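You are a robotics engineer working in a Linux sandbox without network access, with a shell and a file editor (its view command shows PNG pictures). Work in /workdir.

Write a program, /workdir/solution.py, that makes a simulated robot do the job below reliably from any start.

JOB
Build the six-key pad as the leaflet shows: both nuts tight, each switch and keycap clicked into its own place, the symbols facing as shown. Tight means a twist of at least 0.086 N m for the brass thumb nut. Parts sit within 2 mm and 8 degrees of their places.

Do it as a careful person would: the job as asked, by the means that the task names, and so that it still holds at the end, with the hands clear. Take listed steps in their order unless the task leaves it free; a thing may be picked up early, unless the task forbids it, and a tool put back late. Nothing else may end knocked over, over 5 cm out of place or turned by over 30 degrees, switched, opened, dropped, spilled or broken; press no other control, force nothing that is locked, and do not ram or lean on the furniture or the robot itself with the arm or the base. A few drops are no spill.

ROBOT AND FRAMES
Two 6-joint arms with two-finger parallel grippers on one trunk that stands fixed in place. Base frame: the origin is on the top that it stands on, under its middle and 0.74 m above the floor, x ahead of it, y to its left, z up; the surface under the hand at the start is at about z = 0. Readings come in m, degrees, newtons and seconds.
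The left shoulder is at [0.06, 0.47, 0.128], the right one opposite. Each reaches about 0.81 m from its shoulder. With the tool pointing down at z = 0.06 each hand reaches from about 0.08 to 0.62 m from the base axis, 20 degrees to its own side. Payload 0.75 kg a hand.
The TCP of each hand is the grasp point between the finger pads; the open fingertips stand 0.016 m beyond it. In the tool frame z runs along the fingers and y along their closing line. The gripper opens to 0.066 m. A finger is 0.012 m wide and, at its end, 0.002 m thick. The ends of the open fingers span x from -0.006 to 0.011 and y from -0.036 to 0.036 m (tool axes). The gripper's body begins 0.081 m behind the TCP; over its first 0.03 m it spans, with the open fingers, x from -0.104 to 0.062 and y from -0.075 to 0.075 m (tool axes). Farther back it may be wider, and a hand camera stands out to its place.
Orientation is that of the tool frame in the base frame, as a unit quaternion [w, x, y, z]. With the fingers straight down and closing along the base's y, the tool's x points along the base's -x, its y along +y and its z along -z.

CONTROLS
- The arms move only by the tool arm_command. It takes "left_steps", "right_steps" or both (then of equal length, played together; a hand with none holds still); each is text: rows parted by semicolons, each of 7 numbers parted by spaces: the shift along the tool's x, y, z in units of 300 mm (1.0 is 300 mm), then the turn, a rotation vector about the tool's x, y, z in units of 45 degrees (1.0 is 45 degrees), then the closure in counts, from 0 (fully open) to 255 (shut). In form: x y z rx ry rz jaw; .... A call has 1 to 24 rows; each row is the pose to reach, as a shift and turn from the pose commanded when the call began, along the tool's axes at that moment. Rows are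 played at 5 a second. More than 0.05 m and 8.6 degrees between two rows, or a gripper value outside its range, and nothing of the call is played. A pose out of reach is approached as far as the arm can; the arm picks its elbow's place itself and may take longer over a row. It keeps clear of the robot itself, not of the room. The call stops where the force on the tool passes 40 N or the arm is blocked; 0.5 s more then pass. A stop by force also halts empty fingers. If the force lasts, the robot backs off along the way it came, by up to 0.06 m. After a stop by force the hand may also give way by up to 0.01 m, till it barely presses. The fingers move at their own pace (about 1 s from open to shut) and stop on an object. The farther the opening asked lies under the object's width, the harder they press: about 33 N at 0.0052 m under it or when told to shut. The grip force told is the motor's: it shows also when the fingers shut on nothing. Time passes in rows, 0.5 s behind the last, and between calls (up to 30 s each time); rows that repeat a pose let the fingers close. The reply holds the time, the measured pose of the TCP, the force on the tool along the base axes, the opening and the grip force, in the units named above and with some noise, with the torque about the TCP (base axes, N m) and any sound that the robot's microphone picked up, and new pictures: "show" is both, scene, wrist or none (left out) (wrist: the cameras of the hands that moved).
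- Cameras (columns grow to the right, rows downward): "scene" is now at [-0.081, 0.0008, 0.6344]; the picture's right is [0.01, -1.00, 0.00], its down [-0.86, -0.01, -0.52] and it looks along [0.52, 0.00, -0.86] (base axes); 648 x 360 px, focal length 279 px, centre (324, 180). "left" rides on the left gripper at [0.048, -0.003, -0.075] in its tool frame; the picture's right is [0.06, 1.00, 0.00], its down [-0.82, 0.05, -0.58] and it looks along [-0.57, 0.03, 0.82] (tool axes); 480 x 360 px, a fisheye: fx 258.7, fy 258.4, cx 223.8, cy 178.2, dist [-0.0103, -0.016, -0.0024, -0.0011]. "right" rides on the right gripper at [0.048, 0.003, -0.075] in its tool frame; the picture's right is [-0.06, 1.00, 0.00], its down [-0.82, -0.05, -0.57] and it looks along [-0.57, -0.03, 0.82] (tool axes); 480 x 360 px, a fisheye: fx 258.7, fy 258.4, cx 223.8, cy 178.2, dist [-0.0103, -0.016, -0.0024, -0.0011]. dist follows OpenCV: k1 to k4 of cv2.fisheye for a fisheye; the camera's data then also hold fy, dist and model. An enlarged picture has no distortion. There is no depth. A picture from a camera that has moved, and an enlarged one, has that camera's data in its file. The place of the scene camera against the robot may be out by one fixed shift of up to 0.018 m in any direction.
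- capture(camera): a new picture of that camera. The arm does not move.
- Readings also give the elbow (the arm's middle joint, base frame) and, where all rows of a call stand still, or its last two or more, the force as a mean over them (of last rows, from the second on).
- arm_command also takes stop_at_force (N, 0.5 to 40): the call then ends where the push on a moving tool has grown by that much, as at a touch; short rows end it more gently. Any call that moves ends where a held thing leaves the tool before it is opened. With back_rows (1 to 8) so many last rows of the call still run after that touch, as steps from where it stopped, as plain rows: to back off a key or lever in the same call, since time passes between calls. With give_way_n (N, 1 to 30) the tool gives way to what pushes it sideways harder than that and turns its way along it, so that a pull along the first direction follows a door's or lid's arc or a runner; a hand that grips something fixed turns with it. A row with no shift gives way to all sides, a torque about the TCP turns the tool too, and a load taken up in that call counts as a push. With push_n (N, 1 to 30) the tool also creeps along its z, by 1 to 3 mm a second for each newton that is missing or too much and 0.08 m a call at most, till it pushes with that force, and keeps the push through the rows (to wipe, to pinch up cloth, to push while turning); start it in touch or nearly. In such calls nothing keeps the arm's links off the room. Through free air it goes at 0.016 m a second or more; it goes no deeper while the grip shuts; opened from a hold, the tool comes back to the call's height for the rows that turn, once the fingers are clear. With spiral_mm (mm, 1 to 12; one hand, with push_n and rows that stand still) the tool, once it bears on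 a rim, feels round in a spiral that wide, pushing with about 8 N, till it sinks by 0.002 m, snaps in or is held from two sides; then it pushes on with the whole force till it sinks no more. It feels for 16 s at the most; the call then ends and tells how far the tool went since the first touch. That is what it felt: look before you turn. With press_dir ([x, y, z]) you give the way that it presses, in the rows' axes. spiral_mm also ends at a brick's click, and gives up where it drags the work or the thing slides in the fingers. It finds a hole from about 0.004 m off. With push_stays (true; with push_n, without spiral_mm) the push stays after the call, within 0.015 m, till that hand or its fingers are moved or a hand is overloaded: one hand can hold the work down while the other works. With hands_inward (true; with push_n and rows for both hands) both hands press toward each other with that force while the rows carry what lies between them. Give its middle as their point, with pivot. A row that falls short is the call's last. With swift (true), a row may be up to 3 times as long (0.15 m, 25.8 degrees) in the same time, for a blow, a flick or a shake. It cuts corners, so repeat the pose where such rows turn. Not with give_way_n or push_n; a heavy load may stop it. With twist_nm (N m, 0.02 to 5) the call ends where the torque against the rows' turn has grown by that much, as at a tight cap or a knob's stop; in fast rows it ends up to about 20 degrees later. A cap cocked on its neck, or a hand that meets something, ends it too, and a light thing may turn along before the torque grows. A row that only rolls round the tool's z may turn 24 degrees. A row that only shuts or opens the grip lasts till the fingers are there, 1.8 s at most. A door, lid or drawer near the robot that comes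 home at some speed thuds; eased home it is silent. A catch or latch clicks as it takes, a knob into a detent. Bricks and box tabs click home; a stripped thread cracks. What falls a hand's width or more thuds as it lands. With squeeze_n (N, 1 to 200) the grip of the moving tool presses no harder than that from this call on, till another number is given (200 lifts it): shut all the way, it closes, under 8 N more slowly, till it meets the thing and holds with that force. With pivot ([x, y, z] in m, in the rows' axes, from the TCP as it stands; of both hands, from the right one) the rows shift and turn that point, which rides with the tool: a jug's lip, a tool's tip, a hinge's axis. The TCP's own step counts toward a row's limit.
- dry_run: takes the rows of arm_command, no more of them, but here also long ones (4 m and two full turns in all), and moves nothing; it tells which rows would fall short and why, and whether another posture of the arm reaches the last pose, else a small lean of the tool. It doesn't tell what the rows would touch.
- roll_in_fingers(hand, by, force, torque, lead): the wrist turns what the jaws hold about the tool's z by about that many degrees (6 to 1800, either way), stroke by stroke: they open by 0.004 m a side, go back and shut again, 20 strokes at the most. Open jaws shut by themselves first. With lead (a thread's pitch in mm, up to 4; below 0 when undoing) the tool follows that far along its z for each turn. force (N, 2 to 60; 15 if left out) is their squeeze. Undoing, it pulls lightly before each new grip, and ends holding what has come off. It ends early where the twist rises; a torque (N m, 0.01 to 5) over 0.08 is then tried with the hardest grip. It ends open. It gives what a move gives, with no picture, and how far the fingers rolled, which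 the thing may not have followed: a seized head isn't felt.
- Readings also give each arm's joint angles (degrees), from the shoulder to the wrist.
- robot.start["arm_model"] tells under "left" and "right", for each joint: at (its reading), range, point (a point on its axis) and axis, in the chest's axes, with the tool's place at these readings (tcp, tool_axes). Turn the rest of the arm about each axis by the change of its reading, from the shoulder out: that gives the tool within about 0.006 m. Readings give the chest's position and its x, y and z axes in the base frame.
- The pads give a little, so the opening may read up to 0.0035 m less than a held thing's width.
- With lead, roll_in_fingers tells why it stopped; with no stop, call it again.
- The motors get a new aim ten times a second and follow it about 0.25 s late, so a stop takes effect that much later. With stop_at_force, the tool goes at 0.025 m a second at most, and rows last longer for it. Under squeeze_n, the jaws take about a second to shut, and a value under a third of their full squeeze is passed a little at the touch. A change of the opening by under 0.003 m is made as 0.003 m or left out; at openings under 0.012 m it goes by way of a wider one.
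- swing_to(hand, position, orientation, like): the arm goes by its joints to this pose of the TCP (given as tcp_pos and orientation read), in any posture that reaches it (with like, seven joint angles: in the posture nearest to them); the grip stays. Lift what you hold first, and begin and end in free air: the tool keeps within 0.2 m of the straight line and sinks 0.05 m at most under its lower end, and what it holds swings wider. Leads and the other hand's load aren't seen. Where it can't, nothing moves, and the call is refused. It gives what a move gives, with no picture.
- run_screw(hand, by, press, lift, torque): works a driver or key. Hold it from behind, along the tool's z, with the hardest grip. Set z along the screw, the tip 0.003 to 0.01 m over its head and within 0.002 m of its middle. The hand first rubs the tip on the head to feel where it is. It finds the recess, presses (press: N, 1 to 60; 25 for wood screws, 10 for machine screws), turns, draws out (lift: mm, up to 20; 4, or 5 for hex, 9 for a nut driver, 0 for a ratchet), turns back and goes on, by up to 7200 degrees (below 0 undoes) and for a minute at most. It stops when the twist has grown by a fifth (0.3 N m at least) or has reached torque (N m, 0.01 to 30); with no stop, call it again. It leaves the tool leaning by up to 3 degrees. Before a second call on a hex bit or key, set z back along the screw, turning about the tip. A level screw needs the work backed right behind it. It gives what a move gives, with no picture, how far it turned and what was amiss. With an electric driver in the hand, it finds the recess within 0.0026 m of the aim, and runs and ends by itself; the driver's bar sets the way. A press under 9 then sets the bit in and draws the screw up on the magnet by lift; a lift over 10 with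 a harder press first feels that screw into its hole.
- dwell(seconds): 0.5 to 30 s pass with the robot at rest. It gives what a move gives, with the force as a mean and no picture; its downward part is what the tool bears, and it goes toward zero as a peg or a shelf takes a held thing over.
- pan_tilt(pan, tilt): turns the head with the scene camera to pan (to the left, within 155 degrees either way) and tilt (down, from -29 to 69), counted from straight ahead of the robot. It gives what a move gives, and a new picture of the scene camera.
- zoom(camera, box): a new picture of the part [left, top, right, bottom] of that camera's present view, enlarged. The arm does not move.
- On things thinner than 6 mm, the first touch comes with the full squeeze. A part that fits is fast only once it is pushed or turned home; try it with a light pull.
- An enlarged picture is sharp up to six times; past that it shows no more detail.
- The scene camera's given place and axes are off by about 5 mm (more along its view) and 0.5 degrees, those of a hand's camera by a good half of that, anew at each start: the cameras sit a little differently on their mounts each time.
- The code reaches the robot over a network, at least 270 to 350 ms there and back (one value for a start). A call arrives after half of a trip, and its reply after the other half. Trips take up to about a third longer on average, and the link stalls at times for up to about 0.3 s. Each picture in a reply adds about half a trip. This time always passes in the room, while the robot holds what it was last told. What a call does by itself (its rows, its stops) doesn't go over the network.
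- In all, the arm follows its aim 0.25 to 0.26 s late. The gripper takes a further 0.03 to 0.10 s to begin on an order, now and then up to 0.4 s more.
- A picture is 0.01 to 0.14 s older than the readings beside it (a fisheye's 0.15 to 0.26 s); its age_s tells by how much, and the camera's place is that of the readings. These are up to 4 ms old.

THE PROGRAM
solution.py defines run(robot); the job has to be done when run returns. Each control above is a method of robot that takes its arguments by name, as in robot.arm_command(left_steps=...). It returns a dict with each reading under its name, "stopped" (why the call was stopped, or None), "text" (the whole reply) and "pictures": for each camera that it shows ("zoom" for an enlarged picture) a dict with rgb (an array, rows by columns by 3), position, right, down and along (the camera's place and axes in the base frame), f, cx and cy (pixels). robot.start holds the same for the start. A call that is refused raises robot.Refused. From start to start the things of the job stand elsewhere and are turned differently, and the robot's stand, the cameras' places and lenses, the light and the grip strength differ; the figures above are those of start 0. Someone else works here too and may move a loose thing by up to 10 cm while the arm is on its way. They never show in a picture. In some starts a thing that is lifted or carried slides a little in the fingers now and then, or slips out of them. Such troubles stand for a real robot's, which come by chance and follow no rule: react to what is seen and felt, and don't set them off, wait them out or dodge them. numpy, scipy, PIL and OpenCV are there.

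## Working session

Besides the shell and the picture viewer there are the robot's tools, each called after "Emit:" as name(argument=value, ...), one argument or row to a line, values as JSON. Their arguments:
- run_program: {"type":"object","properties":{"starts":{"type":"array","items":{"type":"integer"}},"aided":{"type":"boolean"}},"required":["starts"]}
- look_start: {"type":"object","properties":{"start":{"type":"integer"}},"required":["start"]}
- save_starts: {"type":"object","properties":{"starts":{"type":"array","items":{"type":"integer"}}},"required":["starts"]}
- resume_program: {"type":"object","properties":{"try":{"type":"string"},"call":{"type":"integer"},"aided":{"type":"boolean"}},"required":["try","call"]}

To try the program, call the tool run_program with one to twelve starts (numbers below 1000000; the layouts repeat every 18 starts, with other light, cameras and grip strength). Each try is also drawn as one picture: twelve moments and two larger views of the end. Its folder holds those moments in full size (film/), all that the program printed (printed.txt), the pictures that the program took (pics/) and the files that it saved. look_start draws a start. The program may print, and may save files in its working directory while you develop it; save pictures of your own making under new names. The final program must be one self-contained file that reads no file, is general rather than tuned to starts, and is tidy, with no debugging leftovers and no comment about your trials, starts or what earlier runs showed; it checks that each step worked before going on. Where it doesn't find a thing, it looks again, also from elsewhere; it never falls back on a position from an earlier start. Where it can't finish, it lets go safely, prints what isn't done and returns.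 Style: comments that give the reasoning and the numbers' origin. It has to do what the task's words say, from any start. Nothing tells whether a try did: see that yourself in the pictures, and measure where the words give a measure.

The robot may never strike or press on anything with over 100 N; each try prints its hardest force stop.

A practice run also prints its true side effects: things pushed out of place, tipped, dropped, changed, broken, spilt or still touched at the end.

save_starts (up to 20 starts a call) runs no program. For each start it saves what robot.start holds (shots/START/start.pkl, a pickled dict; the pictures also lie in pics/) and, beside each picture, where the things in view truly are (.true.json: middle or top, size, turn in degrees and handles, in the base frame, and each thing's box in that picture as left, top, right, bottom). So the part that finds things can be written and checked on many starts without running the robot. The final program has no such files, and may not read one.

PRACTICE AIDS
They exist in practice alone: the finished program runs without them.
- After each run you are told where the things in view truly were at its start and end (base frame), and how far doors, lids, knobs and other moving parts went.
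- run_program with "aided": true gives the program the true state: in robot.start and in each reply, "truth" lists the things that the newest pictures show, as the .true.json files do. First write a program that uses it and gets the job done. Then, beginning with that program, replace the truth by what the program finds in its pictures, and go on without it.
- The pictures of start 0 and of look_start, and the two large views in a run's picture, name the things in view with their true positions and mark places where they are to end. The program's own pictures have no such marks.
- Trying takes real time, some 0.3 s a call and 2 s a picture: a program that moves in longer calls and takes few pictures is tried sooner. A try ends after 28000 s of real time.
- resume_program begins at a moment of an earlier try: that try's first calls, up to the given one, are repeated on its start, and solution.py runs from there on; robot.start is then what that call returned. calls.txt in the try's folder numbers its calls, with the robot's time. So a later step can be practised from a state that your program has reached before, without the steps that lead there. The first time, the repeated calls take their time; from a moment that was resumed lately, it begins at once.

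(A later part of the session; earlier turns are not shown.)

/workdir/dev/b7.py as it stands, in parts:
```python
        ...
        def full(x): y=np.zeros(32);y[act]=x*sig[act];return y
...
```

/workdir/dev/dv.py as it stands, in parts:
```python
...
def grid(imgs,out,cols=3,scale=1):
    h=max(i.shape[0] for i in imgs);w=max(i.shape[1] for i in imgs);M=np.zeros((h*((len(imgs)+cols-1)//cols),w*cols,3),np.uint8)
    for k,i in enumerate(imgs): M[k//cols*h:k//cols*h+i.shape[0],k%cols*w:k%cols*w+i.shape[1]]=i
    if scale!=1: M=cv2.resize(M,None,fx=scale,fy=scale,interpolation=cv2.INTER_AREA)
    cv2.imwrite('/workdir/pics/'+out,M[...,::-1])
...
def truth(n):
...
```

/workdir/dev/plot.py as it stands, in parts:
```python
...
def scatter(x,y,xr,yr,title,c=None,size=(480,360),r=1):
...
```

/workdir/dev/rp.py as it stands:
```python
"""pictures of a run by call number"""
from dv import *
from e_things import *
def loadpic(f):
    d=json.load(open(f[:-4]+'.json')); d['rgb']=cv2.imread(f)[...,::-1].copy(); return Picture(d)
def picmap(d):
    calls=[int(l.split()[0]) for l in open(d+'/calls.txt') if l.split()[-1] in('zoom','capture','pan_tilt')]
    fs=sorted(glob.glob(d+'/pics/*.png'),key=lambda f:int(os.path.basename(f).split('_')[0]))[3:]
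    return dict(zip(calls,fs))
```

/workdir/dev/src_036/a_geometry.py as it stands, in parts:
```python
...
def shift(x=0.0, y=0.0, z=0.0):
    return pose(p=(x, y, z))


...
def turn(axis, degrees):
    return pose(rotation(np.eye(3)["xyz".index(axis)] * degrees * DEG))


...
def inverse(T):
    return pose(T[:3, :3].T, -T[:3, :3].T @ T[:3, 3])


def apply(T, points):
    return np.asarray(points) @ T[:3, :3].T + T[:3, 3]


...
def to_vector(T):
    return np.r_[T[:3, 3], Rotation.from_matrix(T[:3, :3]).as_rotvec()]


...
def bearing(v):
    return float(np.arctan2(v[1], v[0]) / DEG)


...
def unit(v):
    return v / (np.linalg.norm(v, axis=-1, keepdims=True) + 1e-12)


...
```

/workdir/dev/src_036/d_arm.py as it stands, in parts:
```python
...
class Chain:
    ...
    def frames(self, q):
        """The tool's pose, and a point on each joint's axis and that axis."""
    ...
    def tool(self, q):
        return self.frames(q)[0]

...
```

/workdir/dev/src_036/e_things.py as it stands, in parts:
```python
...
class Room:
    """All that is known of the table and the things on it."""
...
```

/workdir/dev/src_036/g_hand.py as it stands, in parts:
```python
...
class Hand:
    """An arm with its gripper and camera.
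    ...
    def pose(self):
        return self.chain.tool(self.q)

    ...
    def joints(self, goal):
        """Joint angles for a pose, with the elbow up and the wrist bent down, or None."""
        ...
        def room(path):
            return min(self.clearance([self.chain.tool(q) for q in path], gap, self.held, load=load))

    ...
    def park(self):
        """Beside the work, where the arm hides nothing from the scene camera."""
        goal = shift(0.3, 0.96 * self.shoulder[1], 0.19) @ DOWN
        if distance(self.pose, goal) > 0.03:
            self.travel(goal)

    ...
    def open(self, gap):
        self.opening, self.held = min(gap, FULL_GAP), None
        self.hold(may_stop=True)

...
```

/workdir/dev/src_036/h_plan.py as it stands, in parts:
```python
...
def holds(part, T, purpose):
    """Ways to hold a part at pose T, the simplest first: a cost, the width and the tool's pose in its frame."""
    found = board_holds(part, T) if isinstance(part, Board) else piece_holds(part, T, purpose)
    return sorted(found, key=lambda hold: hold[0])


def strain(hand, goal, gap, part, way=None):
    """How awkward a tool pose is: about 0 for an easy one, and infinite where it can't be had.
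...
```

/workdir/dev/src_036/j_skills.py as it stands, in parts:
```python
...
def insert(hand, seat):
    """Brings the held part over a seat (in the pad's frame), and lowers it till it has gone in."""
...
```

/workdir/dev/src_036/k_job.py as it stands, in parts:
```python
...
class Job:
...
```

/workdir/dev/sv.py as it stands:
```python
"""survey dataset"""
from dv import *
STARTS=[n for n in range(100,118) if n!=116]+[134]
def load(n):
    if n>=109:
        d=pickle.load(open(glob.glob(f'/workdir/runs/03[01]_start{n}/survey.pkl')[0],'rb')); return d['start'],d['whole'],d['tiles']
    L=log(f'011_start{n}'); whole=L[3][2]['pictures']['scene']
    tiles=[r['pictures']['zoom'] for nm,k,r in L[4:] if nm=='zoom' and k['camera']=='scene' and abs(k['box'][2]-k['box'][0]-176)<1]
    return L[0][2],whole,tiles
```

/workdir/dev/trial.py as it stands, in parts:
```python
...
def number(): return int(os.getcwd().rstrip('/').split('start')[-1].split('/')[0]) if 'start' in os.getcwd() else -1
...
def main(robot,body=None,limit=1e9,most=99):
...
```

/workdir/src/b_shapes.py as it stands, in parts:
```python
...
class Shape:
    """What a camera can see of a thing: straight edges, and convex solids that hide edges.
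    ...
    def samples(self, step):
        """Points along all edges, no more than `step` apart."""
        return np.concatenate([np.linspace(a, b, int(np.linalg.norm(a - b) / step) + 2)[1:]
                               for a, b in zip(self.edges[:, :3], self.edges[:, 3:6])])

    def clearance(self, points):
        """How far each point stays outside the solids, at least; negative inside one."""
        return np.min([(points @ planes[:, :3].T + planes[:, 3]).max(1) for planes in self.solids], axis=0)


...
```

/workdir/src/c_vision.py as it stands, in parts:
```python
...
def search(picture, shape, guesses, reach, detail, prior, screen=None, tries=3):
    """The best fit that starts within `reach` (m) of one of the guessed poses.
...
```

```bash
cd /workdir/dev; cat > y2.py <<'E'
from dv import *
for n in range(18):
    for k,t in truth(n).items():
        c=np.array(t['centre'][:2])
        for s in (1,-1):
            d=c-(0.06,.47*s)
            if np.linalg.norm(d)<.24: print(n,k,c,'r %.0f bearing %.0f'%(np.linalg.norm(d)*1e3,bearing(d*(1,s))))
E
python y2.py; cat mock.py | head -70
```

```text
0 yellow key switch [0.19 0.36] r 165 bearing -40
0 green key switch [0.24 0.4 ] r 193 bearing -21
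1 blue key switch [0.13 0.34] r 146 bearing -63
1 brown key switch [0.08 0.28] r 191 bearing -83
2 grey keycap [ 0.14 -0.31] r 174 bearing -64
3 brown key switch [0.18 0.33] r 181 bearing -50
3 teal keycap [ 0.13 -0.35] r 136 bearing -59
4 brown key switch [0.12 0.29] r 189 bearing -70
4 purple key switch [0.2  0.29] r 227 bearing -50
4 grey keycap [ 0.04 -0.27] r 198 bearing -96
4 orange keycap [ 0.24 -0.33] r 230 bearing -38
5 switch plate [ 0.27 -0.36] r 238 bearing -28
5 yellow key switch [0.12 0.25] r 226 bearing -73
6 yellow key switch [0.11 0.32] r 161 bearing -72
6 purple key switch [0.16 0.3 ] r 199 bearing -59
7 grey keycap [ 0.1  -0.33] r 142 bearing -73
8 brass thumb nut [0.15 0.29] r 198 bearing -63
9 brass thumb nut [0.17 0.36] r 157 bearing -44
10 red key switch [0.12 0.34] r 143 bearing -66
10 purple key switch [0.18 0.41] r 132 bearing -25
11 red key switch [0.18 0.34] r 184 bearing -47
11 blue key switch [0.12 0.27] r 213 bearing -73
11 brown key switch [0.03 0.25] r 221 bearing -99
11 white keycap [ 0.18 -0.27] r 237 bearing -58
12 red key switch [0.13 0.36] r 129 bearing -55
12 yellow key switch [0.12 0.31] r 170 bearing -70
13 teal keycap [ 0.2  -0.29] r 222 bearing -52
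14 white keycap [ 0.12 -0.24] r 236 bearing -75
14 orange keycap [ 0.28 -0.38] r 234 bearing -22
15 red key switch [0.17 0.35] r 165 bearing -49
15 teal keycap [ 0.17 -0.27] r 226 bearing -61
16 blue key switch [0.12 0.26] r 223 bearing -73
17 brass thumb nut2 [ 0.15 -0.27] r 219 bearing -65
17 pink keycap [ 0.2  -0.31] r 216 bearing -49
"""kinematic mock: no vision, perfect arm"""
import trial
from trial import *
from sv import load,STARTS
POSES=pickle.load(open('/workdir/dev/poses.pkl','rb'))
class Refused(Exception): pass
class Mock:
    Refused=Refused
    def __init__(s,n):
        s.start=load(n)[0]; s.ch={k:Chain(s.start,k) for k in('left','right')}; s.t=0
        s.q={k:np.array(s.start[k+'_joint angles'])[JOINTS] for k in s.ch}; s.order={k:reading(s.start,k) for k in s.ch}; s.gap={k:66 for k in s.ch}; s.width=15; s.turned=0; s.worst=1; s.pressing=False
    def reply(s,text='',stopped=None):
        r={'text':text,'stopped':stopped,'time':s.t,'pictures':{'zoom':s.start['pictures']['left']}}
        for k,c in s.ch.items():
            q=s.q[k]; T=c.tool(q); x,y,z,w=Rotation.from_matrix(T[:3,:3]).as_quat()
            r.update({k+'_tcp_pos':T[:3,3],k+'_orientation':[w,x,y,z],k+'_joint angles':np.insert(q,2,0),k+'_finger_gap':s.gap[k]*MM,k+'_wrist_force':[0,0,0],k+'_wrist_torque':[0,0,0]})
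        return r
    def arm_command(s,left_steps=None,right_steps=None,**o):
        k='left' if left_steps else 'right'; rows=np.array([[float(v) for v in r.split()] for r in (left_steps or right_steps).split(';')]); c=s.ch[k]
        assert len(rows)<=24; last=s.order[k]; q=s.q[k]; q0=q
        for r in rows:
            T=s.order[k]@from_vector(r[:6]*((.3,)*3+(45*DEG,)*3))
            assert distance(T,last)<.05 and (angle(T,last)<8.6 or angle(T,last)<24 and abs(T[:3,2]@last[:3,2])>.99999),(distance(T,last),angle(T,last))
            q=c.solve(T,q); assert q is not None; assert (q>c.limits[:,0]).all() and (q<c.limits[:,1]).all(),q; last=T
        s.order[k]=last; sag,fr=c.slack(q); d=q+sag-q0; s.q[k]=q0+d-np.clip(d,-fr,fr); s.t+=len(rows)*.2+.85
        s.gap[k]=66*(1-rows[-1,6]/255) if rows[-1,6]<255 else s.width
        if 'twist_nm' in o:
            s.turned+=abs(q[5]-q0[5])
            if s.turned>2500: s.order[k]=c.tool(s.q[k]); return s.reply('','torque')
        if 'spiral_mm' in o: s.order[k]=c.tool(s.q[k])
        return s.reply('heard: snap' if s.gap[k]<17.2 and s.gap[k]!=17 and s.q[k] is not None and o.get('may') is None and s.pressing else '')
    def dwell(s,seconds): s.t+=seconds+.35; return s.reply()
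    def zoom(s,**k): s.t+=.5; return s.reply()
    capture=pan_tilt=zoom
    def swing_to(s,hand,position,orientation):
        w,x,y,z=orientation; s.order[hand]=pose(Rotation.from_quat([x,y,z,w]).as_matrix(),position); s.t+=1.5; return s.reply()
def body(R):
    job=Job(R); room=job.room; n=N[0]
    for x,T in zip([room.leaflet,room.tray,*room.stands,room.base,*room.parts],POSES[n]): x.pose=T.copy()
    for p in room.parts[2:4]: p.pose=flat(p.pose)
    for p in room.parts[:2]:
        if p.pose[2,3]>.008 and tilt(p.pose)<3: p.pose[2,3]=.014
    job.park()
    for h in job.hands:
        sg=[]; sight_landmark(h,sg); print(h.side,len(sg),end=' '); h.park()
    job.survey=lambda **k:job.park()
    job.build(room.parts); job.park(); print('done',n,end=' ')
N=[0]
def setup():
    def bf(pic,shape,stages,screen): G=stages[0][0]; return Fit(G[len(G)//2],1,100)
    i_sight.best_fit=k_job.best_fit=bf; trial.overlay=lambda *a:0
    i_sight.refine=lambda pic,sh,T,*a:Fit(T,1,100); trial.col=lambda p:''
    i_sight.read_symbol=lambda pic,p,T,s:T
    i_sight.search_closely=lambda *a:Fit(np.eye(4),1); i_sight.calibrate=lambda s:np.zeros(1); i_sight.Sighting=lambda *a:None; k_job.calibrate=lambda s:np.zeros(1)
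    def close(hand,part,grasp,width,o=j_skills.close_on): M[0].width=width-1; o(hand,part,grasp,width)
    k_job.close_on=close
    def ins(hand,seat,o=j_skills.insert): M[0].turned=0; return o(hand,seat)
    k_job.insert=ins
M=[0]
if __name__=='__main__':
    n=int(sys.argv[1]); N[0]=n; os.makedirs('/tmp/mock%d'%n,exist_ok=True); os.chdir('/tmp/mock%d'%n); setup(); M[0]=Mock(n)
    _p=trial.patch
    trial.patch=lambda name,*a,**k:None if name=='calibrate' else _p(name,*a,**k)
    def pr(s,goal,*a,**k):
        M[0].pressing=a[-1]>9; s.glide(shift(z=(-1.0*(a[-1]>9) if isinstance(s.held,Nut) else -(s.held.landing/MM-.5)*(a[-1]<9))*MM)@goal); M[0].pressing=False
    Hand.press=pr
    trial.main(M[0],body)
```

```bash
cd /workdir; cat > dev/e4.py <<'E'
import trial
from trial import *
def body(R):
    job=Job(R); job.park(); out=[]; rng=np.random.default_rng(trial.number())
    h=job.hands[trial.number()%2]; sg=1 if h.side=='left' else -1
    while len(out)<450:
        r=rng.uniform(.115,.2); b=rng.uniform(-100,-10)*sg
        goal=shift(h.shoulder[0]*0+.06+r*np.cos(b*DEG),.47*sg+r*np.sin(b*DEG),rng.choice([.004,.004,.03]))@turn('z',rng.uniform(0,360))@turn('y',rng.choice([0,0,-12,12,-24,24,-40,40]))@DOWN
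        q=h.joints(goal)
        if q is None or h.clearance([goal],25)[0]<-.01: continue
        steps=[to_vector(inverse(h.order)@h.told.tool(x))/((.3,)*3+(45*DEG,)*3) for x in np.linspace(h.q,q,9)[1:]]
        try: t=R._r.dry_run(**{h.side+'_steps':';'.join(' '.join('%.6f'%v for v in s)+' 160' for s in steps)})['text']
        except R.Refused as e: t='REFUSED '+str(e)
        out.append((h.side,goal,q,t))
    pickle.dump(out,open('dry.pkl','wb')); print(Counter(o[3][:70] for o in out).most_common(6))
E
cat > solution.py <<'E'
import sys; sys.path.insert(0,'/workdir/dev')
import trial,e4
def run(robot):
    trial.main(robot,e4.body)
E
```

```text
(no output)
```

Emit:
run_program(
  starts=[100,101],
  aided=true,
)

```text
start 100: the program ran to its end; ended at 174 s after 455 calls; force stops 0; side effects: none; picture: runs/037_start100/film.png
truly, at the start (base frame, m): keypad base middle [0.308, 0.095, 0.016], turned -90.0 degrees; keypad circuit board middle [0.367, 0.305, 0.016], turned -90.0 degrees; switch plate middle [0.402, -0.097, 0.003], turned -85.0 degrees; brass thumb nut middle [0.384, 0.106, 0.006], turned 49.0 degrees; brass thumb nut middle [0.419, 0.19, 0.006], turned -56.0 degrees; red key switch middle [0.119, 0.34, 0.008], turned 75.0 degrees; yellow key switch middle [0.305, 0.261, 0.008], turned -94.0 degrees; blue key switch middle [0.224, 0.023, 0.008], turned -158.0 degrees; brown key switch middle [0.101, 0.073, 0.008], turned 113.0 degrees; green key switch middle [0.039, 0.155, 0.008], turned -86.0 degrees; purple key switch middle [0.179, 0.414, 0.008], turned 82.0 degrees; white keycap middle [0.322, -0.048, 0.006], turned 170.0 degrees; teal keycap middle [0.269, -0.132, 0.006], turned 174.0 degrees; grey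 keycap middle [0.361, -0.284, 0.006], turned -32.0 degrees; orange keycap middle [0.042, -0.145, 0.006], turned 21.0 degrees; black keycap middle [0.178, -0.117, 0.006], turned -114.0 degrees
truly, at the end (base frame, m): keypad base middle [0.308, 0.095, 0.016], turned -90.0 degrees; keypad circuit board middle [0.367, 0.305, 0.016], turned -90.0 degrees; switch plate middle [0.402, -0.097, 0.003], turned -85.0 degrees; brass thumb nut middle [0.384, 0.106, 0.006], turned 49.0 degrees; brass thumb nut middle [0.419, 0.19, 0.006], turned -56.0 degrees; red key switch middle [0.119, 0.34, 0.008], turned 75.0 degrees; yellow key switch middle [0.305, 0.261, 0.008], turned -94.0 degrees; blue key switch middle [0.224, 0.023, 0.008], turned -158.0 degrees; brown key switch middle [0.101, 0.073, 0.008], turned 113.0 degrees; green key switch middle [0.039, 0.155, 0.008], turned -86.0 degrees; purple key switch middle [0.179, 0.414, 0.008], turned 82.0 degrees; white keycap middle [0.322, -0.048, 0.006], turned 170.0 degrees; teal keycap middle [0.269, -0.132, 0.006], turned 174.0 degrees; grey keycap middle [0.361, -0.284, 0.006], turned -32.0 degrees; orange keycap middle [0.042, -0.145, 0.006], turned 21.0 degrees; black keycap middle [0.178, -0.117, 0.006], turned -114.0 degrees
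[('every row is in reach', 187), ('left hand would fall short: row 8 (row 8: the arm would meet the robot', 115), ('left hand would fall short: row 7, 8 (row 7: the arm would meet the ro', 101), ('left hand would fall short: row 6, 7, 8 (row 6: the arm would meet the', 19), ('left hand would fall short: row 8 (row 8: joint 6 at its end (1 is at ', 10), ('left hand would fall short: row 7, 8 (row 7: joint 6 at its end (1 is ', 10)]
sim 9 s, real 154 s, cpu 4 s, calls 4

start 101: the program ran to its end; ended at 192 s after 455 calls; force stops 0; side effects: none; picture: runs/037_start101/film.png
truly, at the start (base frame, m): keypad base middle [0.295, 0.007, 0.016], turned -113.0 degrees; keypad circuit board middle [0.352, 0.29, 0.014], turned -97.0 degrees; switch plate middle [0.428, -0.2, 0.003], turned -102.0 degrees; brass thumb nut middle [0.428, -0.03, 0.006], turned 93.0 degrees; brass thumb nut middle [0.141, 0.179, 0.006], turned 35.0 degrees; red key switch middle [0.185, 0.335, 0.008], turned -174.0 degrees; yellow key switch middle [0.337, 0.166, 0.008], turned 180.0 degrees; blue key switch middle [0.124, 0.267, 0.008], turned -176.0 degrees; brown key switch middle [0.025, 0.252, 0.008], turned 135.0 degrees; green key switch middle [0.416, 0.119, 0.008], turned -100.0 degrees; purple key switch middle [0.154, 0.102, 0.008], turned -33.0 degrees; white keycap middle [0.184, -0.268, 0.006], turned 67.0 degrees; teal keycap middle [0.248, -0.272, 0.006], turned 32.0 degrees; grey keycap middle [0.165, -0.21, 0.006], turned -41.0 degrees; orange keycap middle [0.182, 0.026, 0.006], turned -13.0 degrees; black keycap middle [0.182, -0.123, 0.006], turned 119.0 degrees
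truly, at the end (base frame, m): keypad base middle [0.295, 0.007, 0.016], turned -113.0 degrees; keypad circuit board middle [0.352, 0.29, 0.014], turned -97.0 degrees; switch plate middle [0.428, -0.2, 0.003], turned -102.0 degrees; brass thumb nut middle [0.428, -0.03, 0.006], turned 93.0 degrees; brass thumb nut middle [0.141, 0.179, 0.006], turned 35.0 degrees; red key switch middle [0.185, 0.335, 0.008], turned -174.0 degrees; yellow key switch middle [0.337, 0.166, 0.008], turned 180.0 degrees; blue key switch middle [0.124, 0.267, 0.008], turned -176.0 degrees; brown key switch middle [0.025, 0.252, 0.008], turned 135.0 degrees; green key switch middle [0.416, 0.119, 0.008], turned -100.0 degrees; purple key switch middle [0.154, 0.102, 0.008], turned -33.0 degrees; white keycap middle [0.184, -0.268, 0.006], turned 67.0 degrees; teal keycap middle [0.248, -0.272, 0.006], turned 32.0 degrees; grey keycap middle [0.165, -0.21, 0.006], turned -41.0 degrees; orange keycap middle [0.182, 0.026, 0.006], turned -13.0 degrees; black keycap middle [0.182, -0.123, 0.006], turned 119.0 degrees
[('every row is in reach', 180), ('right hand would fall short: row 8 (row 8: the arm would meet the robo', 113), ('right hand would fall short: row 7, 8 (row 7: the arm would meet the r', 106), ('right hand would fall short: row 6, 7, 8 (row 6: the arm would meet th', 27), ('right hand would fall short: row 7, 8 (row 7: joint 6 at its end (1 is', 12), ('right hand would fall short: row 6, 7, 8 (row 6: joint 6 at its end (1', 6)]
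sim 10 s, real 161 s, cpu 4 s, calls 4
```

```bash
cd /workdir/dev; cat > y3.py <<'E'
from rp import *
from k_job import *
from sv import load
import re
st=load(0)[0]; room=Room(st); H={s:Hand(None,s,room) for s in('left','right')}
D=sum((pickle.load(open(f'/workdir/runs/037_start{n}/dry.pkl','rb')) for n in(100,101)),[])
print(D[0][3]); print([d[3] for d in D if 'joint 6' in d[3]][:2],[d[2] for d in D if 'joint 6' in d[3]][:4])
X=[]
for s,G,q,t in D:
    if 'joint 6' in t: continue
    h=H[s]; bad='body' in t; w=apply(G,(0,0,-WRIST))-h.shoulder
    X.append((bad,h.clearance([G],25)[0]*1e3,q[1],q[2],q[4],np.hypot(*w[:2])*1e3,w[2]*1e3,np.linalg.norm(w)*1e3))
X=np.array(X); print(H['left'].told.points,H['left'].told.limits)
import matplotlib; matplotlib.use('Agg'); import matplotlib.pyplot as P
f,a=P.subplots(1,3,figsize=(15,5))
for ax,(i,j) in zip(a,((1,3),(5,6),(3,4))): ax.scatter(X[:,i],X[:,j],c=['r' if b else 'g' for b in X[:,0]],s=8)
f.savefig('/workdir/pics/m1.png',dpi=80)
E
python y3.py
```

```text
Traceback (most recent call last):
  File "/workdir/dev/y3.py", line 5, in <module>
    st=load(0)[0]; room=Room(st); H={s:Hand(None,s,room) for s in('left','right')}
       ~~~~^^^
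  File "/workdir/dev/sv.py", line 7, in load
    L=log(f'011_start{n}'); whole=L[3][2]['pictures']['scene']
  File "/workdir/dev/dv.py", line 16, in log
    def log(run): return pickle.load(open(glob.glob(f'/workdir/runs/{run}*/log.pkl')[0],'rb'))
                                          ~~~~~~~~~~~~~~~~~~~~~~~~~~~~~~~~~~~~~~~~~~^^^
IndexError: list index out of range
```

```bash
cd /workdir/dev; sed -i "s/^from sv import load//; s/st=load(0)\[0\]/st=pickle.load(open('..\/shots\/0\/start.pkl','rb'))/" y3.py; python y3.py; grep -n STARTS sv.py | head -3
```

```text
3:STARTS=[n for n in range(100,118) if n!=116]+[134]Traceback (most recent call last):
  File "/workdir/dev/y3.py", line 5, in <module>
    st=pickle.load(open('../shots/0/start.pkl','rb')); room=Room(st); H={s:Hand(None,s,room) for s in('left','right')}
                                                                           ~~~~^^^^^^^^^^^^^
  File "/workdir/src/g_hand.py", line 26, in __init__
    self.told, self.chain = Chain(robot.start, side), Chain(robot.start, side)
                                  ^^^^^^^^^^^
AttributeError: 'NoneType' object has no attribute 'start'
```

```bash
cd /workdir/dev; sed -i "s/Hand(None,s,room)/Hand(type('R',(),{'start':st}),s,room)/" y3.py; python y3.py
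```

```text
every row is in reach
['left hand would fall short: row 8 (row 8: joint 6 at its end (1 is at the shoulder); short by 0.004 m and 32.0 degrees; another posture of the arm reaches the last pose)', 'left hand would fall short: row 7, 8 (row 7: joint 6 at its end (1 is at the shoulder); short by 0.007 m and 58.0 degrees; no clear posture reaches the last pose from here; it does with the tool turned by [12.0, -9.0, -3.0] degrees about the base axes)'] [array([  33.81,   11.75,  130.83,   20.56,   73.93, -160.64]), array([  71.3 ,  -15.22,  151.72,    8.08,   53.81, -152.15]), array([  58.93,   -2.37,  143.29,   24.95,   73.68, -155.58]), array([  71.89,  -37.13,  163.45,   -6.91,   30.04, -166.31])]
[[0.06 0.47 0.08]
 [0.06 0.47 0.13]
 [0.13 0.46 0.43]
 [0.32 0.42 0.45]
 [0.42 0.4  0.46]
 [0.42 0.4  0.35]] [[-175.  175.]
 [-104.   70.]
 [   2.  178.]
 [-175.  175.]
 [-105.  126.]
 [-175.  175.]]Traceback (most recent call last):
  File "/workdir/dev/y3.py", line 14, in <module>
    import matplotlib; matplotlib.use('Agg'); import matplotlib.pyplot as P
    ^^^^^^^^^^^^^^^^^
ModuleNotFoundError: No module named 'matplotlib'
```

```bash
cd /workdir/dev; sed -i '/^import matplotlib/,$d' y3.py; cat >> y3.py <<'E'
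def sc(i,j):
    im=np.full((460,460,3),255,np.uint8); lo,hi=X[:,[i,j]].min(0),X[:,[i,j]].max(0)
    for x in X: u=(x[[i,j]]-lo)/(hi-lo)*400+30; cv2.circle(im,(int(u[0]),460-int(u[1])),2,(255,0,0) if x[0] else (0,160,0),-1)
    cv2.putText(im,'x%d %.0f..%.0f y%d %.0f..%.0f'%(i,lo[0],hi[0],j,lo[1],hi[1]),(5,15),0,.5,(0,0,0)); return im
grid([sc(1,3),sc(5,6),sc(3,4)],'m1.png',3)
E
python y3.py >/dev/null
```

```text
(no output)
```

View /workdir/pics/m1.png

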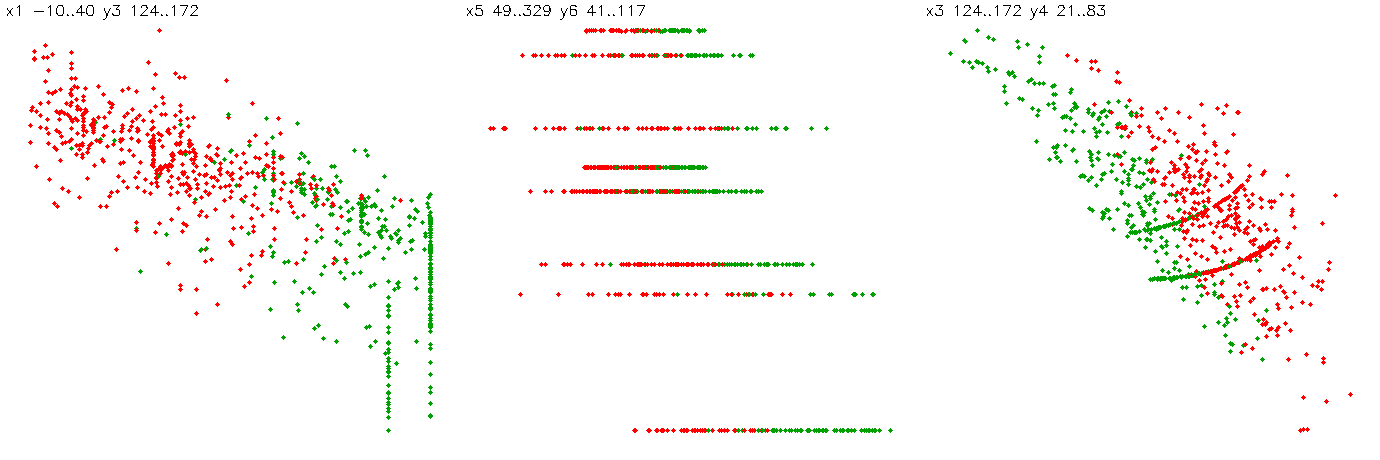

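```bash
cd /workdir/dev; cat > y4.py <<'E'
from rp import *
from k_job import *
import re
from scipy.optimize import minimize,differential_evolution
st=pickle.load(open('../shots/0/start.pkl','rb')); room=Room(st); H={s:Hand(type('R',(),{'start':st}),s,room) for s in('left','right')}
D=[d for d in sum((pickle.load(open(f'/workdir/runs/037_start{n}/dry.pkl','rb')) for n in(100,101)),[]) if 'joint 6' not in d[3]]
bad=np.array(['body' in d[3] for d in D])
def seg(P,a,b): t=np.clip((P-a)@(b-a)/((b-a)@(b-a)),0,1); return np.linalg.norm(P-a-t[:,None]*(b-a),axis=1)
parts={'rail':Shape().box(68,152,-122,-92,-2).samples(.01),'cam':Shape().box(34,30,-112,-84,47).samples(.01),'bracket':Shape().box(80,52,-145,-108,-70).samples(.01),'axis':np.array([(0,0,-z) for z in np.arange(.12,.24,.01)]),'finger':np.r_[FINGER+(0,.012,0),(FINGER+(0,.012,0))*(1,-1,1)]}
F={}
for s,G,q,t in D:
    h=H[s]; _,pts,_=h.told.frames(q)
    for k,P in parts.items():
        W=apply(G,P)
        for kk,(a,b) in {'foot':(pts[1]*(1,1,0),pts[1]*(1,1,0)+(0,0,.08)),'col':(pts[1]*(1,1,0),pts[1]),'upper':(pts[1],pts[2])}.items(): F.setdefault(k+'-'+kk,[]).append(seg(W,a,b).min()*1e3)
F={k:np.array(v) for k,v in F.items()}; F['elbow']=np.array([-d[2][2] for d in D])
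for k,v in F.items():
    lim=v[~bad].min(); print(k,'min ok %.0f'%lim,'explains',(v[bad]<lim).sum(),'of',bad.sum())
lims={k:v[~bad].min() for k,v in F.items()}; left=bad.copy()
for i in range(6):
    k=max(F,key=lambda k:(left&(F[k]<lims[k])).sum()); left&=~(F[k]<lims[k]); print(k,'%.0f'%lims[k],left.sum())
for keys in (('rail','cam','bracket','finger'),):
  for kk in('foot','col','upper'):
    v=np.min([F[k+'-'+kk] for k in keys],0); print(kk,'max bad',np.percentile(v[bad],[90,97,99,100]),'ok',np.percentile(v[~bad],[0,5,10,25,50]))
pickle.dump((F,bad),open('y4.pkl','wb'))
E
python y4.py
```

```text
rail-foot min ok 86 explains 304 of 481
rail-col min ok 79 explains 286 of 481
rail-upper min ok 79 explains 271 of 481
cam-foot min ok 72 explains 30 of 481
cam-col min ok 63 explains 16 of 481
cam-upper min ok 63 explains 16 of 481
bracket-foot min ok 50 explains 22 of 481
bracket-col min ok 39 explains 24 of 481
bracket-upper min ok 39 explains 24 of 481
axis-foot min ok 143 explains 140 of 481
axis-col min ok 127 explains 95 of 481
axis-upper min ok 127 explains 94 of 481
finger-foot min ok 105 explains 285 of 481
finger-col min ok 105 explains 288 of 481
finger-upper min ok 111 explains 231 of 481
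elbow min ok -162 explains 76 of 481
rail-foot 86 177
finger-col 105 132
elbow -162 118
rail-col 79 113
finger-upper 111 111
bracket-foot 50 110
foot max bad [ 99.23 110.84 116.56 125.07] ok [ 50.41  89.15  95.72 105.51 117.41]
col max bad [ 93.3  105.27 112.88 117.22] ok [ 38.95  82.61  91.17 100.16 113.69]
upper max bad [ 95.69 105.42 111.32 120.55] ok [ 39.02  82.86  91.48 100.27 113.68]
```

```bash
cd /workdir/dev; cat > y5.py <<'E'
from rp import *
import re
from scipy.optimize import differential_evolution
F,bad=pickle.load(open('y4.pkl','rb'))
D=[d for d in sum((pickle.load(open(f'/workdir/runs/037_start{n}/dry.pkl','rb')) for n in(100,101)),[]) if 'joint 6' not in d[3]]
r=np.array([np.hypot(d[1][0,3]-.06,abs(d[1][1,3])-.47) for d in D])*1e3; z=np.array([d[1][2,3] for d in D])
for a in range(115,200,10): m=(r>=a)&(r<a+10); print(a,m.sum(),(~bad[m]).sum())
# orientation of ok ones at small r
ims=[]
for lo,hi in((115,135),(135,150),(150,170)):
    im=np.full((400,460,3),255,np.uint8)
    for d,rr,b in zip(D,r,bad):
        if lo<=rr<hi:
            G=d[1]; out=unit(np.r_[G[0,3]-.06,G[1,3]-np.sign(G[1,3])*.47,0]); lean=np.arcsin(-G[:3,2]@out)/DEG
            cv2.circle(im,(int(230+d[2][5]*1.2),int(200-lean*4)),3,(255,0,0) if b else (0,160,0),-1)
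    ims.append(im)
grid(ims,'m1.png',3)
E
python y5.py
```

```text
115 83 6
125 95 4
135 101 13
145 103 28
155 105 35
165 86 57
175 116 93
185 101 83
195 58 48
```

View /workdir/pics/m1.png

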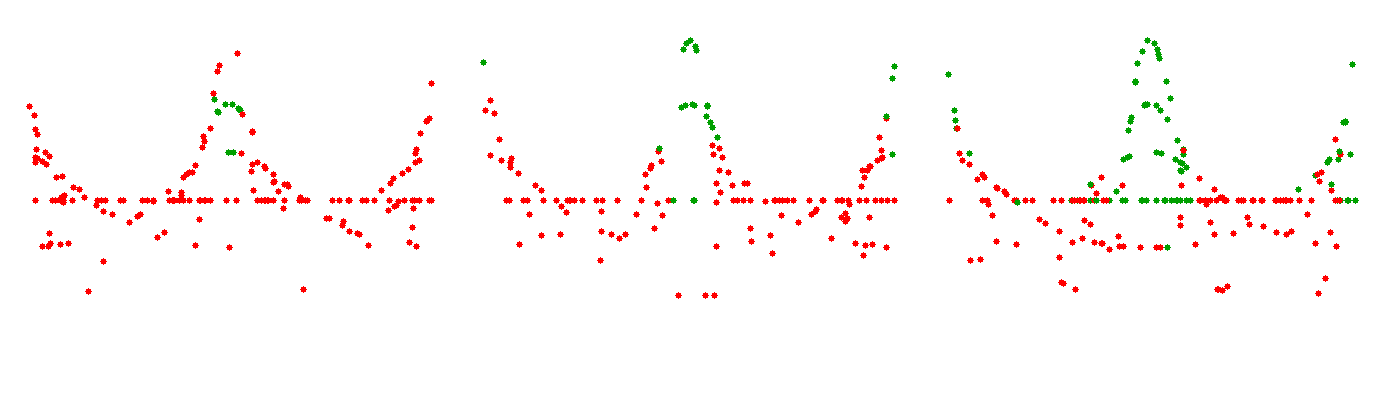

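```bash
cd /workdir/dev; cat > y6.py <<'E'
from rp import *
from k_job import *
from scipy.optimize import minimize
st=pickle.load(open('../shots/0/start.pkl','rb')); room=Room(st); H={s:Hand(type('R',(),{'start':st}),s,room) for s in('left','right')}
D=[d for d in sum((pickle.load(open(f'/workdir/runs/037_start{n}/dry.pkl','rb')) for n in(100,101)),[]) if 'joint 6' not in d[3]]
bad=np.array(['body' in d[3] for d in D])
Gs=np.array([d[1] for d in D]); sh=np.array([H[d[0]].shoulder*(1,1,0) for d in D])
def place(P): return np.einsum('nij,pj->npi',Gs[:,:3,:3],P)+(Gs[:,:3,3]-sh)[:,None]
def pts(p):
    # tips, finger root, rail box, wrist
    box=lambda x0,x1,y,z0,z1:np.array([(x,yy,z) for x in np.linspace(x0,x1,3) for yy in np.linspace(-y,y,5) for z in(z0,z1)])*MM
    return np.r_[box(-5,5,14,0,-1),box(p[0],p[1],p[2],-70,-71),box(p[3],p[4],p[5],p[6],p[7]),box(p[8],p[9],p[10],-110,-140),box(-p[11],p[11],p[11],-170,-230)]
ZS=np.array([0,30,60,90,120,150,200,260])
def margin(p):
    W=place(pts(p)); return (np.hypot(W[...,0],W[...,1])*1e3-np.interp(W[...,2]*1e3,ZS,p[12:])).min(1)
p0=np.r_[-33,29,40,-36,32,76,-92,-122,-60,60,20,30,[110,110,110,100,95,90,80,80]]
def loss(p): m=margin(p); return np.logaddexp(0,np.where(bad,m,-m)/2).sum()+((p-p0)**2).sum()/900
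r=minimize(loss,p0,method='Powell',options=dict(maxiter=12)); p=r.x; m=margin(p)
print(p.round(0),r.fun,'wrong',((m<0)!=bad).sum(),'bad with margin',np.sort(m[bad])[-12:],'ok',np.sort(m[~bad])[:8])
for i in np.argsort(-m*bad)[:10]: print(D[i][2].round(0),Gs[i][:3,3]*1e3,m[i].round(1),D[i][3][20:120])
E
python y6.py
```

```text
[ -48.   34.   56.  -22.    2.   77.  -98. -120.  -65.   45.    0.   22.  103.  118.  104.  105.   98.   67.   83.   69.] 135.18586018889897 wrong 48 bad with margin [ 3.58  4.61  4.62  4.63  5.36  5.66  6.12  6.17  6.83  7.1  12.89 17.77] ok [-14.88 -11.18  -8.89  -7.97  -5.6   -5.56  -5.38  -5.08]
[  18.   -4.  144.    6.   64. -171.] [194.13 406.47   4.  ] 17.8  short: row 8 (row 8: the arm would meet the robot's body; short by 0.022 m and 274.0 degrees; anoth
[ 55. -26. 160.   5.  34. -18.] [ 154.5  -316.91    4.  ] 12.9 l short: row 8 (row 8: the arm would meet the robot's body; short by 0.004 m and 1.0 degrees; no cle
[  41.   -5.  145.   12.   62. -161.] [148.89 341.06   4.  ] 7.1  short: row 8 (row 8: the arm would meet the robot's body; short by 0.028 m and 284.0 degrees; anoth
[ 63. -15. 149. -23.  61. -45.] [ 197.28 -370.81   30.  ] 6.8 l short: row 8 (row 8: the arm would meet the robot's body; short by 0.004 m and 3.0 degrees; no cle
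[139.   1. 150. -42.  59. -31.] [  32.26 -280.87    4.  ] 6.2 l short: row 8 (row 8: the arm would meet the robot's body; short by 0.02 m and 155.0 degrees; no cl
[ 41. -11. 152.  33.  48.  56.] [ 134.57 -287.48    4.  ] 6.1 l short: row 8 (row 8: the arm would meet the robot's body; short by 0.004 m and 1.0 degrees; no cle
[  19.    5.  142.   17.   71. -166.] [ 162.35 -375.37    4.  ] 5.7 l short: row 8 (row 8: the arm would meet the robot's body; short by 0.01 m and 7.0 degrees; no clea
[ 37. -24. 151.   0.  53.  70.] [194.95 363.95  30.  ] 5.4  short: row 8 (row 8: the arm would meet the robot's body; short by 0.006 m and 1.0 degrees; no clea
[ 69. -13. 154. -35.  46. 117.] [203.41 335.41   4.  ] 4.6  short: row 8 (row 8: the arm would meet the robot's body; short by 0.006 m and 1.0 degrees; no clea
[ 60.  -7. 148.   7.  62.  11.] [ 101.25 -352.3     4.  ] 4.6 l short: row 8 (row 8: the arm would meet the robot's body; short by 0.004 m and 1.0 degrees; no cle
```

```bash
cd /workdir/dev; cat >> y6.py <<'E'
import re
art=np.array([bool(re.search(r'and (\d\d+)\.\d degrees',d[3])) and float(re.search(r'and (\d+\.\d) degrees',d[3]).group(1))>60 for d in D]); print('artefacts',art.sum())
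rr=np.hypot(*(Gs[:,:2,3]-sh[:,:2]).T)*1e3
def seg(W,top): return np.hypot(np.hypot(W[...,0],W[...,1]),(W[...,2]-top*MM).clip(0))*1e3
def m2(p):
    a=place(np.array([(0,y,0) for y in(-14,14)])*MM); b=place(np.array([(p[0],y,p[1]) for y in np.linspace(-p[2],p[2],7)])*MM); c=place(np.array([(0,0,-z) for z in(100,130,160,190,215)])*MM)
    return np.min([seg(a,p[3]).min(1)-p[4],seg(b,p[3]).min(1)-p[5],seg(c,p[3]).min(1)-p[6]],0)
p0=np.array([0,-90,60,100,105,115,130.])
def loss(p): m=m2(p)[~art]; return np.logaddexp(0,np.where(bad[~art],m,-m)/1.5).sum()+((p-p0)**2).sum()/900
r=minimize(loss,p0,method='Powell'); p=r.x; m=m2(p)
print(p.round(0),r.fun,'wrong',((m<0)!=bad)[~art].sum(),'bad with margin',np.sort(m[bad&~art])[-12:],'ok',np.sort(m[~bad])[:8])
for i in np.argsort(-m*(bad&~art))[:5]: print(D[i][2].round(0),Gs[i][:3,3]*1e3,m[i].round(1),D[i][3][20:120])
E
sed -i 's/maxiter=12/maxiter=1/' y6.py; python y6.py | tail -7
```

```text
artefacts 24
[ -4. -74.  32.  42. 119. 152. 161.] 158.40727890153602 wrong 46 bad with margin [ 2.77  3.79  3.93  4.48  6.58  6.83  8.21  8.67  8.77  9.31 12.36 19.88] ok [-11.44 -10.22  -7.32  -5.22  -4.85  -4.74  -4.1   -3.3 ]
[ 92. -24. 159.   2.  33. 172.] [  48.94 -278.89    4.  ] 19.9 l short: row 8 (row 8: the arm would meet the robot's body; short by 0.014 m and 3.0 degrees; no cle
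[ 13. -26. 161.   3.  34. 171.] [237.46 422.7    4.  ] 12.4  short: row 8 (row 8: the arm would meet the robot's body; short by 0.012 m and 10.0 degrees; no cle
[ 55. -26. 160.   5.  34. -18.] [ 154.5  -316.91    4.  ] 9.3 l short: row 8 (row 8: the arm would meet the robot's body; short by 0.004 m and 1.0 degrees; no cle
[ 41. -11. 152.  33.  48.  56.] [ 134.57 -287.48    4.  ] 8.8 l short: row 8 (row 8: the arm would meet the robot's body; short by 0.004 m and 1.0 degrees; no cle
[115. -12. 145. -14.  68. 155.] [ 40.35 318.98  30.  ] 8.7  short: row 8 (row 8: the arm would meet the robot's body; short by 0.009 m and 2.0 degrees; no clea
```

```bash
cd /workdir/dev; cat > y7.py <<'E'
import pickle,re
from collections import Counter
D=sum((pickle.load(open(f'/workdir/runs/037_start{n}/dry.pkl','rb')) for n in(100,101)),[])
c=Counter()
for d in D:
    t=d[3]; m=re.search(r'and (\d+\.\d) degrees',t)
    c['body' in t,'joint 6' in t,'another posture' in t,'no clear' in t,bool(m and float(m.group(1))>60)]+=1
print(c); print([ (d[2].round(),d[3][60:]) for d in D if 'body' in d[3] and 'another posture' in d[3] and float(re.search(r'and (\d+\.\d) degrees',d[3]).group(1))<60][:4])
E
python y7.py; cat > e4.py <<'E'
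import trial
from trial import *
POSES=pickle.load(open('/workdir/dev/poses.pkl','rb'))
def ask(R,h,goal):
    inward=unit((h.shoulder-goal[:3,3])*(1,1,0)); q=h.joints(shift(*inward*3*MM)@goal)
    if q is None: return '?'
    s=to_vector(inverse(h.order)@h.told.tool(q))/((.3,)*3+(45*DEG,)*3)
    t=R._r.dry_run(**{h.side+'_steps':' '.join('%.6f'%v for v in s)+' 160'})['text']
    return 'Y' if 'every row' in t else 'p' if 'another posture' in t else 'n'
def body(R):
    job=Job(R); job.park(); room=job.room
    for n in sorted(POSES)[trial.number()%2::2]:
        for x,T in zip([room.leaflet,room.tray,*room.stands,room.base,*room.parts],POSES[n]): x.pose=T.copy()
        for p in room.parts[2:]:
            for h in job.hands:
                r=np.linalg.norm((p.pose[:3,3]-h.shoulder)[:2])
                if r<.176:
                    T=shift(z=-apply(p.pose,p.shape.corners)[:,2].min())@p.pose; out=[]
                    for tw in (0,15,-15,30,-30):
                        c=apply(T,p.middle); U=shift(*c)@turn('z',tw)@shift(*-c)@T; a=[]
                        for cost,w,tool in holds(p,T,'move'):
                            st=strain(h,U@tool,w+8,p)
                            if st<np.inf:
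                                k=ask(R,h,U@tool)
                                if k!='n': a.append('%s%.0f'%(k,cost+st))
                        out.append('%d:%s'%(tw,','.join(a[:4])))
                        if tw==0 and sum(x[0]=='Y' for x in a)>=2: break
                    print(n,p.name,'r %.0f'%(r*1e3),' '.join(out))
E
```

```text
Counter({(True, False, False, True, False): 456, (False, False, False, False, False): 367, (False, True, True, False, False): 23, (True, False, False, True, True): 20, (False, True, False, True, True): 11, (False, True, True, False, True): 10, (False, True, False, True, False): 8, (True, False, True, False, True): 4, (True, False, True, False, False): 1})
[(array([ 30., -22., 156.,   0.,  46., 155.]), " the robot's body; short by 0.018 m and 10.0 degrees; another posture of the arm reaches the last pose)")]
```

Emit:
run_program(
  starts=[100,101],
  aided=true,
)

```text
start 100: the program ran to its end; ended at 87 s after 212 calls; force stops 0; side effects: none; picture: runs/038_start100/film.png
truly, at the start (base frame, m): keypad base middle [0.308, 0.095, 0.016], turned -90.0 degrees; keypad circuit board middle [0.367, 0.305, 0.016], turned -90.0 degrees; switch plate middle [0.402, -0.097, 0.003], turned -85.0 degrees; brass thumb nut middle [0.384, 0.106, 0.006], turned 49.0 degrees; brass thumb nut middle [0.419, 0.19, 0.006], turned -56.0 degrees; red key switch middle [0.119, 0.34, 0.008], turned 75.0 degrees; yellow key switch middle [0.305, 0.261, 0.008], turned -94.0 degrees; blue key switch middle [0.224, 0.023, 0.008], turned -158.0 degrees; brown key switch middle [0.101, 0.073, 0.008], turned 113.0 degrees; green key switch middle [0.039, 0.155, 0.008], turned -86.0 degrees; purple key switch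 middle [0.179, 0.414, 0.008], turned 82.0 degrees; white keycap middle [0.322, -0.048, 0.006], turned 170.0 degrees; teal keycap middle [0.269, -0.132, 0.006], turned 174.0 degrees; grey keycap middle [0.361, -0.284, 0.006], turned -32.0 degrees; orange keycap middle [0.042, -0.145, 0.006], turned 21.0 degrees; black keycap middle [0.178, -0.117, 0.006], turned -114.0 degrees
truly, at the end (base frame, m): keypad base middle [0.308, 0.095, 0.016], turned -90.0 degrees; keypad circuit board middle [0.367, 0.305, 0.016], turned -90.0 degrees; switch plate middle [0.402, -0.097, 0.003], turned -85.0 degrees; brass thumb nut middle [0.384, 0.106, 0.006], turned 49.0 degrees; brass thumb nut middle [0.419, 0.19, 0.006], turned -56.0 degrees; red key switch middle [0.119, 0.34, 0.008], turned 75.0 degrees; yellow key switch middle [0.305, 0.261, 0.008], turned -94.0 degrees; blue key switch middle [0.224, 0.023, 0.008], turned -158.0 degrees; brown key switch middle [0.101, 0.073, 0.008], turned 113.0 degrees; green key switch middle [0.039, 0.155, 0.008], turned -86.0 degrees; purple key switch middle [0.179, 0.414, 0.008], turned 82.0 degrees; white keycap middle [0.322, -0.048, 0.006], turned 170.0 degrees; teal keycap middle [0.269, -0.132, 0.006], turned 174.0 degrees; grey keycap middle [0.361, -0.284, 0.006], turned -32.0 degrees; orange keycap middle [0.042, -0.145, 0.006], turned 21.0 degrees; black keycap middle [0.178, -0.117, 0.006], turned -114.0 degrees
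100 red switch r 144 0:p2,Y1,p4,Y3
100 purple switch r 132 0:Y6,Y7,Y9
102 red switch r 128 0:p9 15:p3 -15:Y7,Y9 30:p1,p3,p5 -30:Y6,Y7,Y10
102 yellow switch r 171 0:p1,Y0,p2,Y1
108 yellow switch r 164 0:p0,Y0,p1,Y1
110 grey keycap r 175 0:p3,Y0,p1,Y0
114 yellow switch r 159 0:Y0,Y0,p1,Y1
117 left thumb nut r 157 0:Y0,Y0,Y1,Y0
sim 9 s, real 67 s, cpu 4 s, calls 4

start 101: the program ran to its end; ended at 57 s after 120 calls; force stops 0; side effects: none; picture: runs/038_start101/film.png
truly, at the start (base frame, m): keypad base middle [0.295, 0.007, 0.016], turned -113.0 degrees; keypad circuit board middle [0.352, 0.29, 0.014], turned -97.0 degrees; switch plate middle [0.428, -0.2, 0.003], turned -102.0 degrees; brass thumb nut middle [0.428, -0.03, 0.006], turned 93.0 degrees; brass thumb nut middle [0.141, 0.179, 0.006], turned 35.0 degrees; red key switch middle [0.185, 0.335, 0.008], turned -174.0 degrees; yellow key switch middle [0.337, 0.166, 0.008], turned 180.0 degrees; blue key switch middle [0.124, 0.267, 0.008], turned -176.0 degrees; brown key switch middle [0.025, 0.252, 0.008], turned 135.0 degrees; green key switch middle [0.416, 0.119, 0.008], turned -100.0 degrees; purple key switch middle [0.154, 0.102, 0.008], turned -33.0 degrees; white keycap middle [0.184, -0.268, 0.006], turned 67.0 degrees; teal keycap middle [0.248, -0.272, 0.006], turned 32.0 degrees; grey keycap middle [0.165, -0.21, 0.006], turned -41.0 degrees; orange keycap middle [0.182, 0.026, 0.006], turned -13.0 degrees; black keycap middle [0.182, -0.123, 0.006], turned 119.0 degrees
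truly, at the end (base frame, m): keypad base middle [0.295, 0.007, 0.016], turned -113.0 degrees; keypad circuit board middle [0.352, 0.29, 0.014], turned -97.0 degrees; switch plate middle [0.428, -0.2, 0.003], turned -102.0 degrees; brass thumb nut middle [0.428, -0.03, 0.006], turned 93.0 degrees; brass thumb nut middle [0.141, 0.179, 0.006], turned 35.0 degrees; red key switch middle [0.185, 0.335, 0.008], turned -174.0 degrees; yellow key switch middle [0.337, 0.166, 0.008], turned 180.0 degrees; blue key switch middle [0.124, 0.267, 0.008], turned -176.0 degrees; brown key switch middle [0.025, 0.252, 0.008], turned 135.0 degrees; green key switch middle [0.416, 0.119, 0.008], turned -100.0 degrees; purple key switch middle [0.154, 0.102, 0.008], turned -33.0 degrees; white keycap middle [0.184, -0.268, 0.006], turned 67.0 degrees; teal keycap middle [0.248, -0.272, 0.006], turned 32.0 degrees; grey keycap middle [0.165, -0.21, 0.006], turned -41.0 degrees; orange keycap middle [0.182, 0.026, 0.006], turned -13.0 degrees; black keycap middle [0.182, -0.123, 0.006], turned 119.0 degrees
105 red switch r 165 0:Y0,Y2,p2,Y3
109 blue switch r 148 0:Y0,p4,Y0,Y1
111 teal keycap r 136 0:p1,Y3,p6 15:p0,Y1,Y3 -15:p3 30:Y0,Y1,Y3 -30:p2,Y1,p5,Y3
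115 grey keycap r 140 0:p0,Y0,Y1,Y3
sim 10 s, real 43 s, cpu 2 s, calls 4
```

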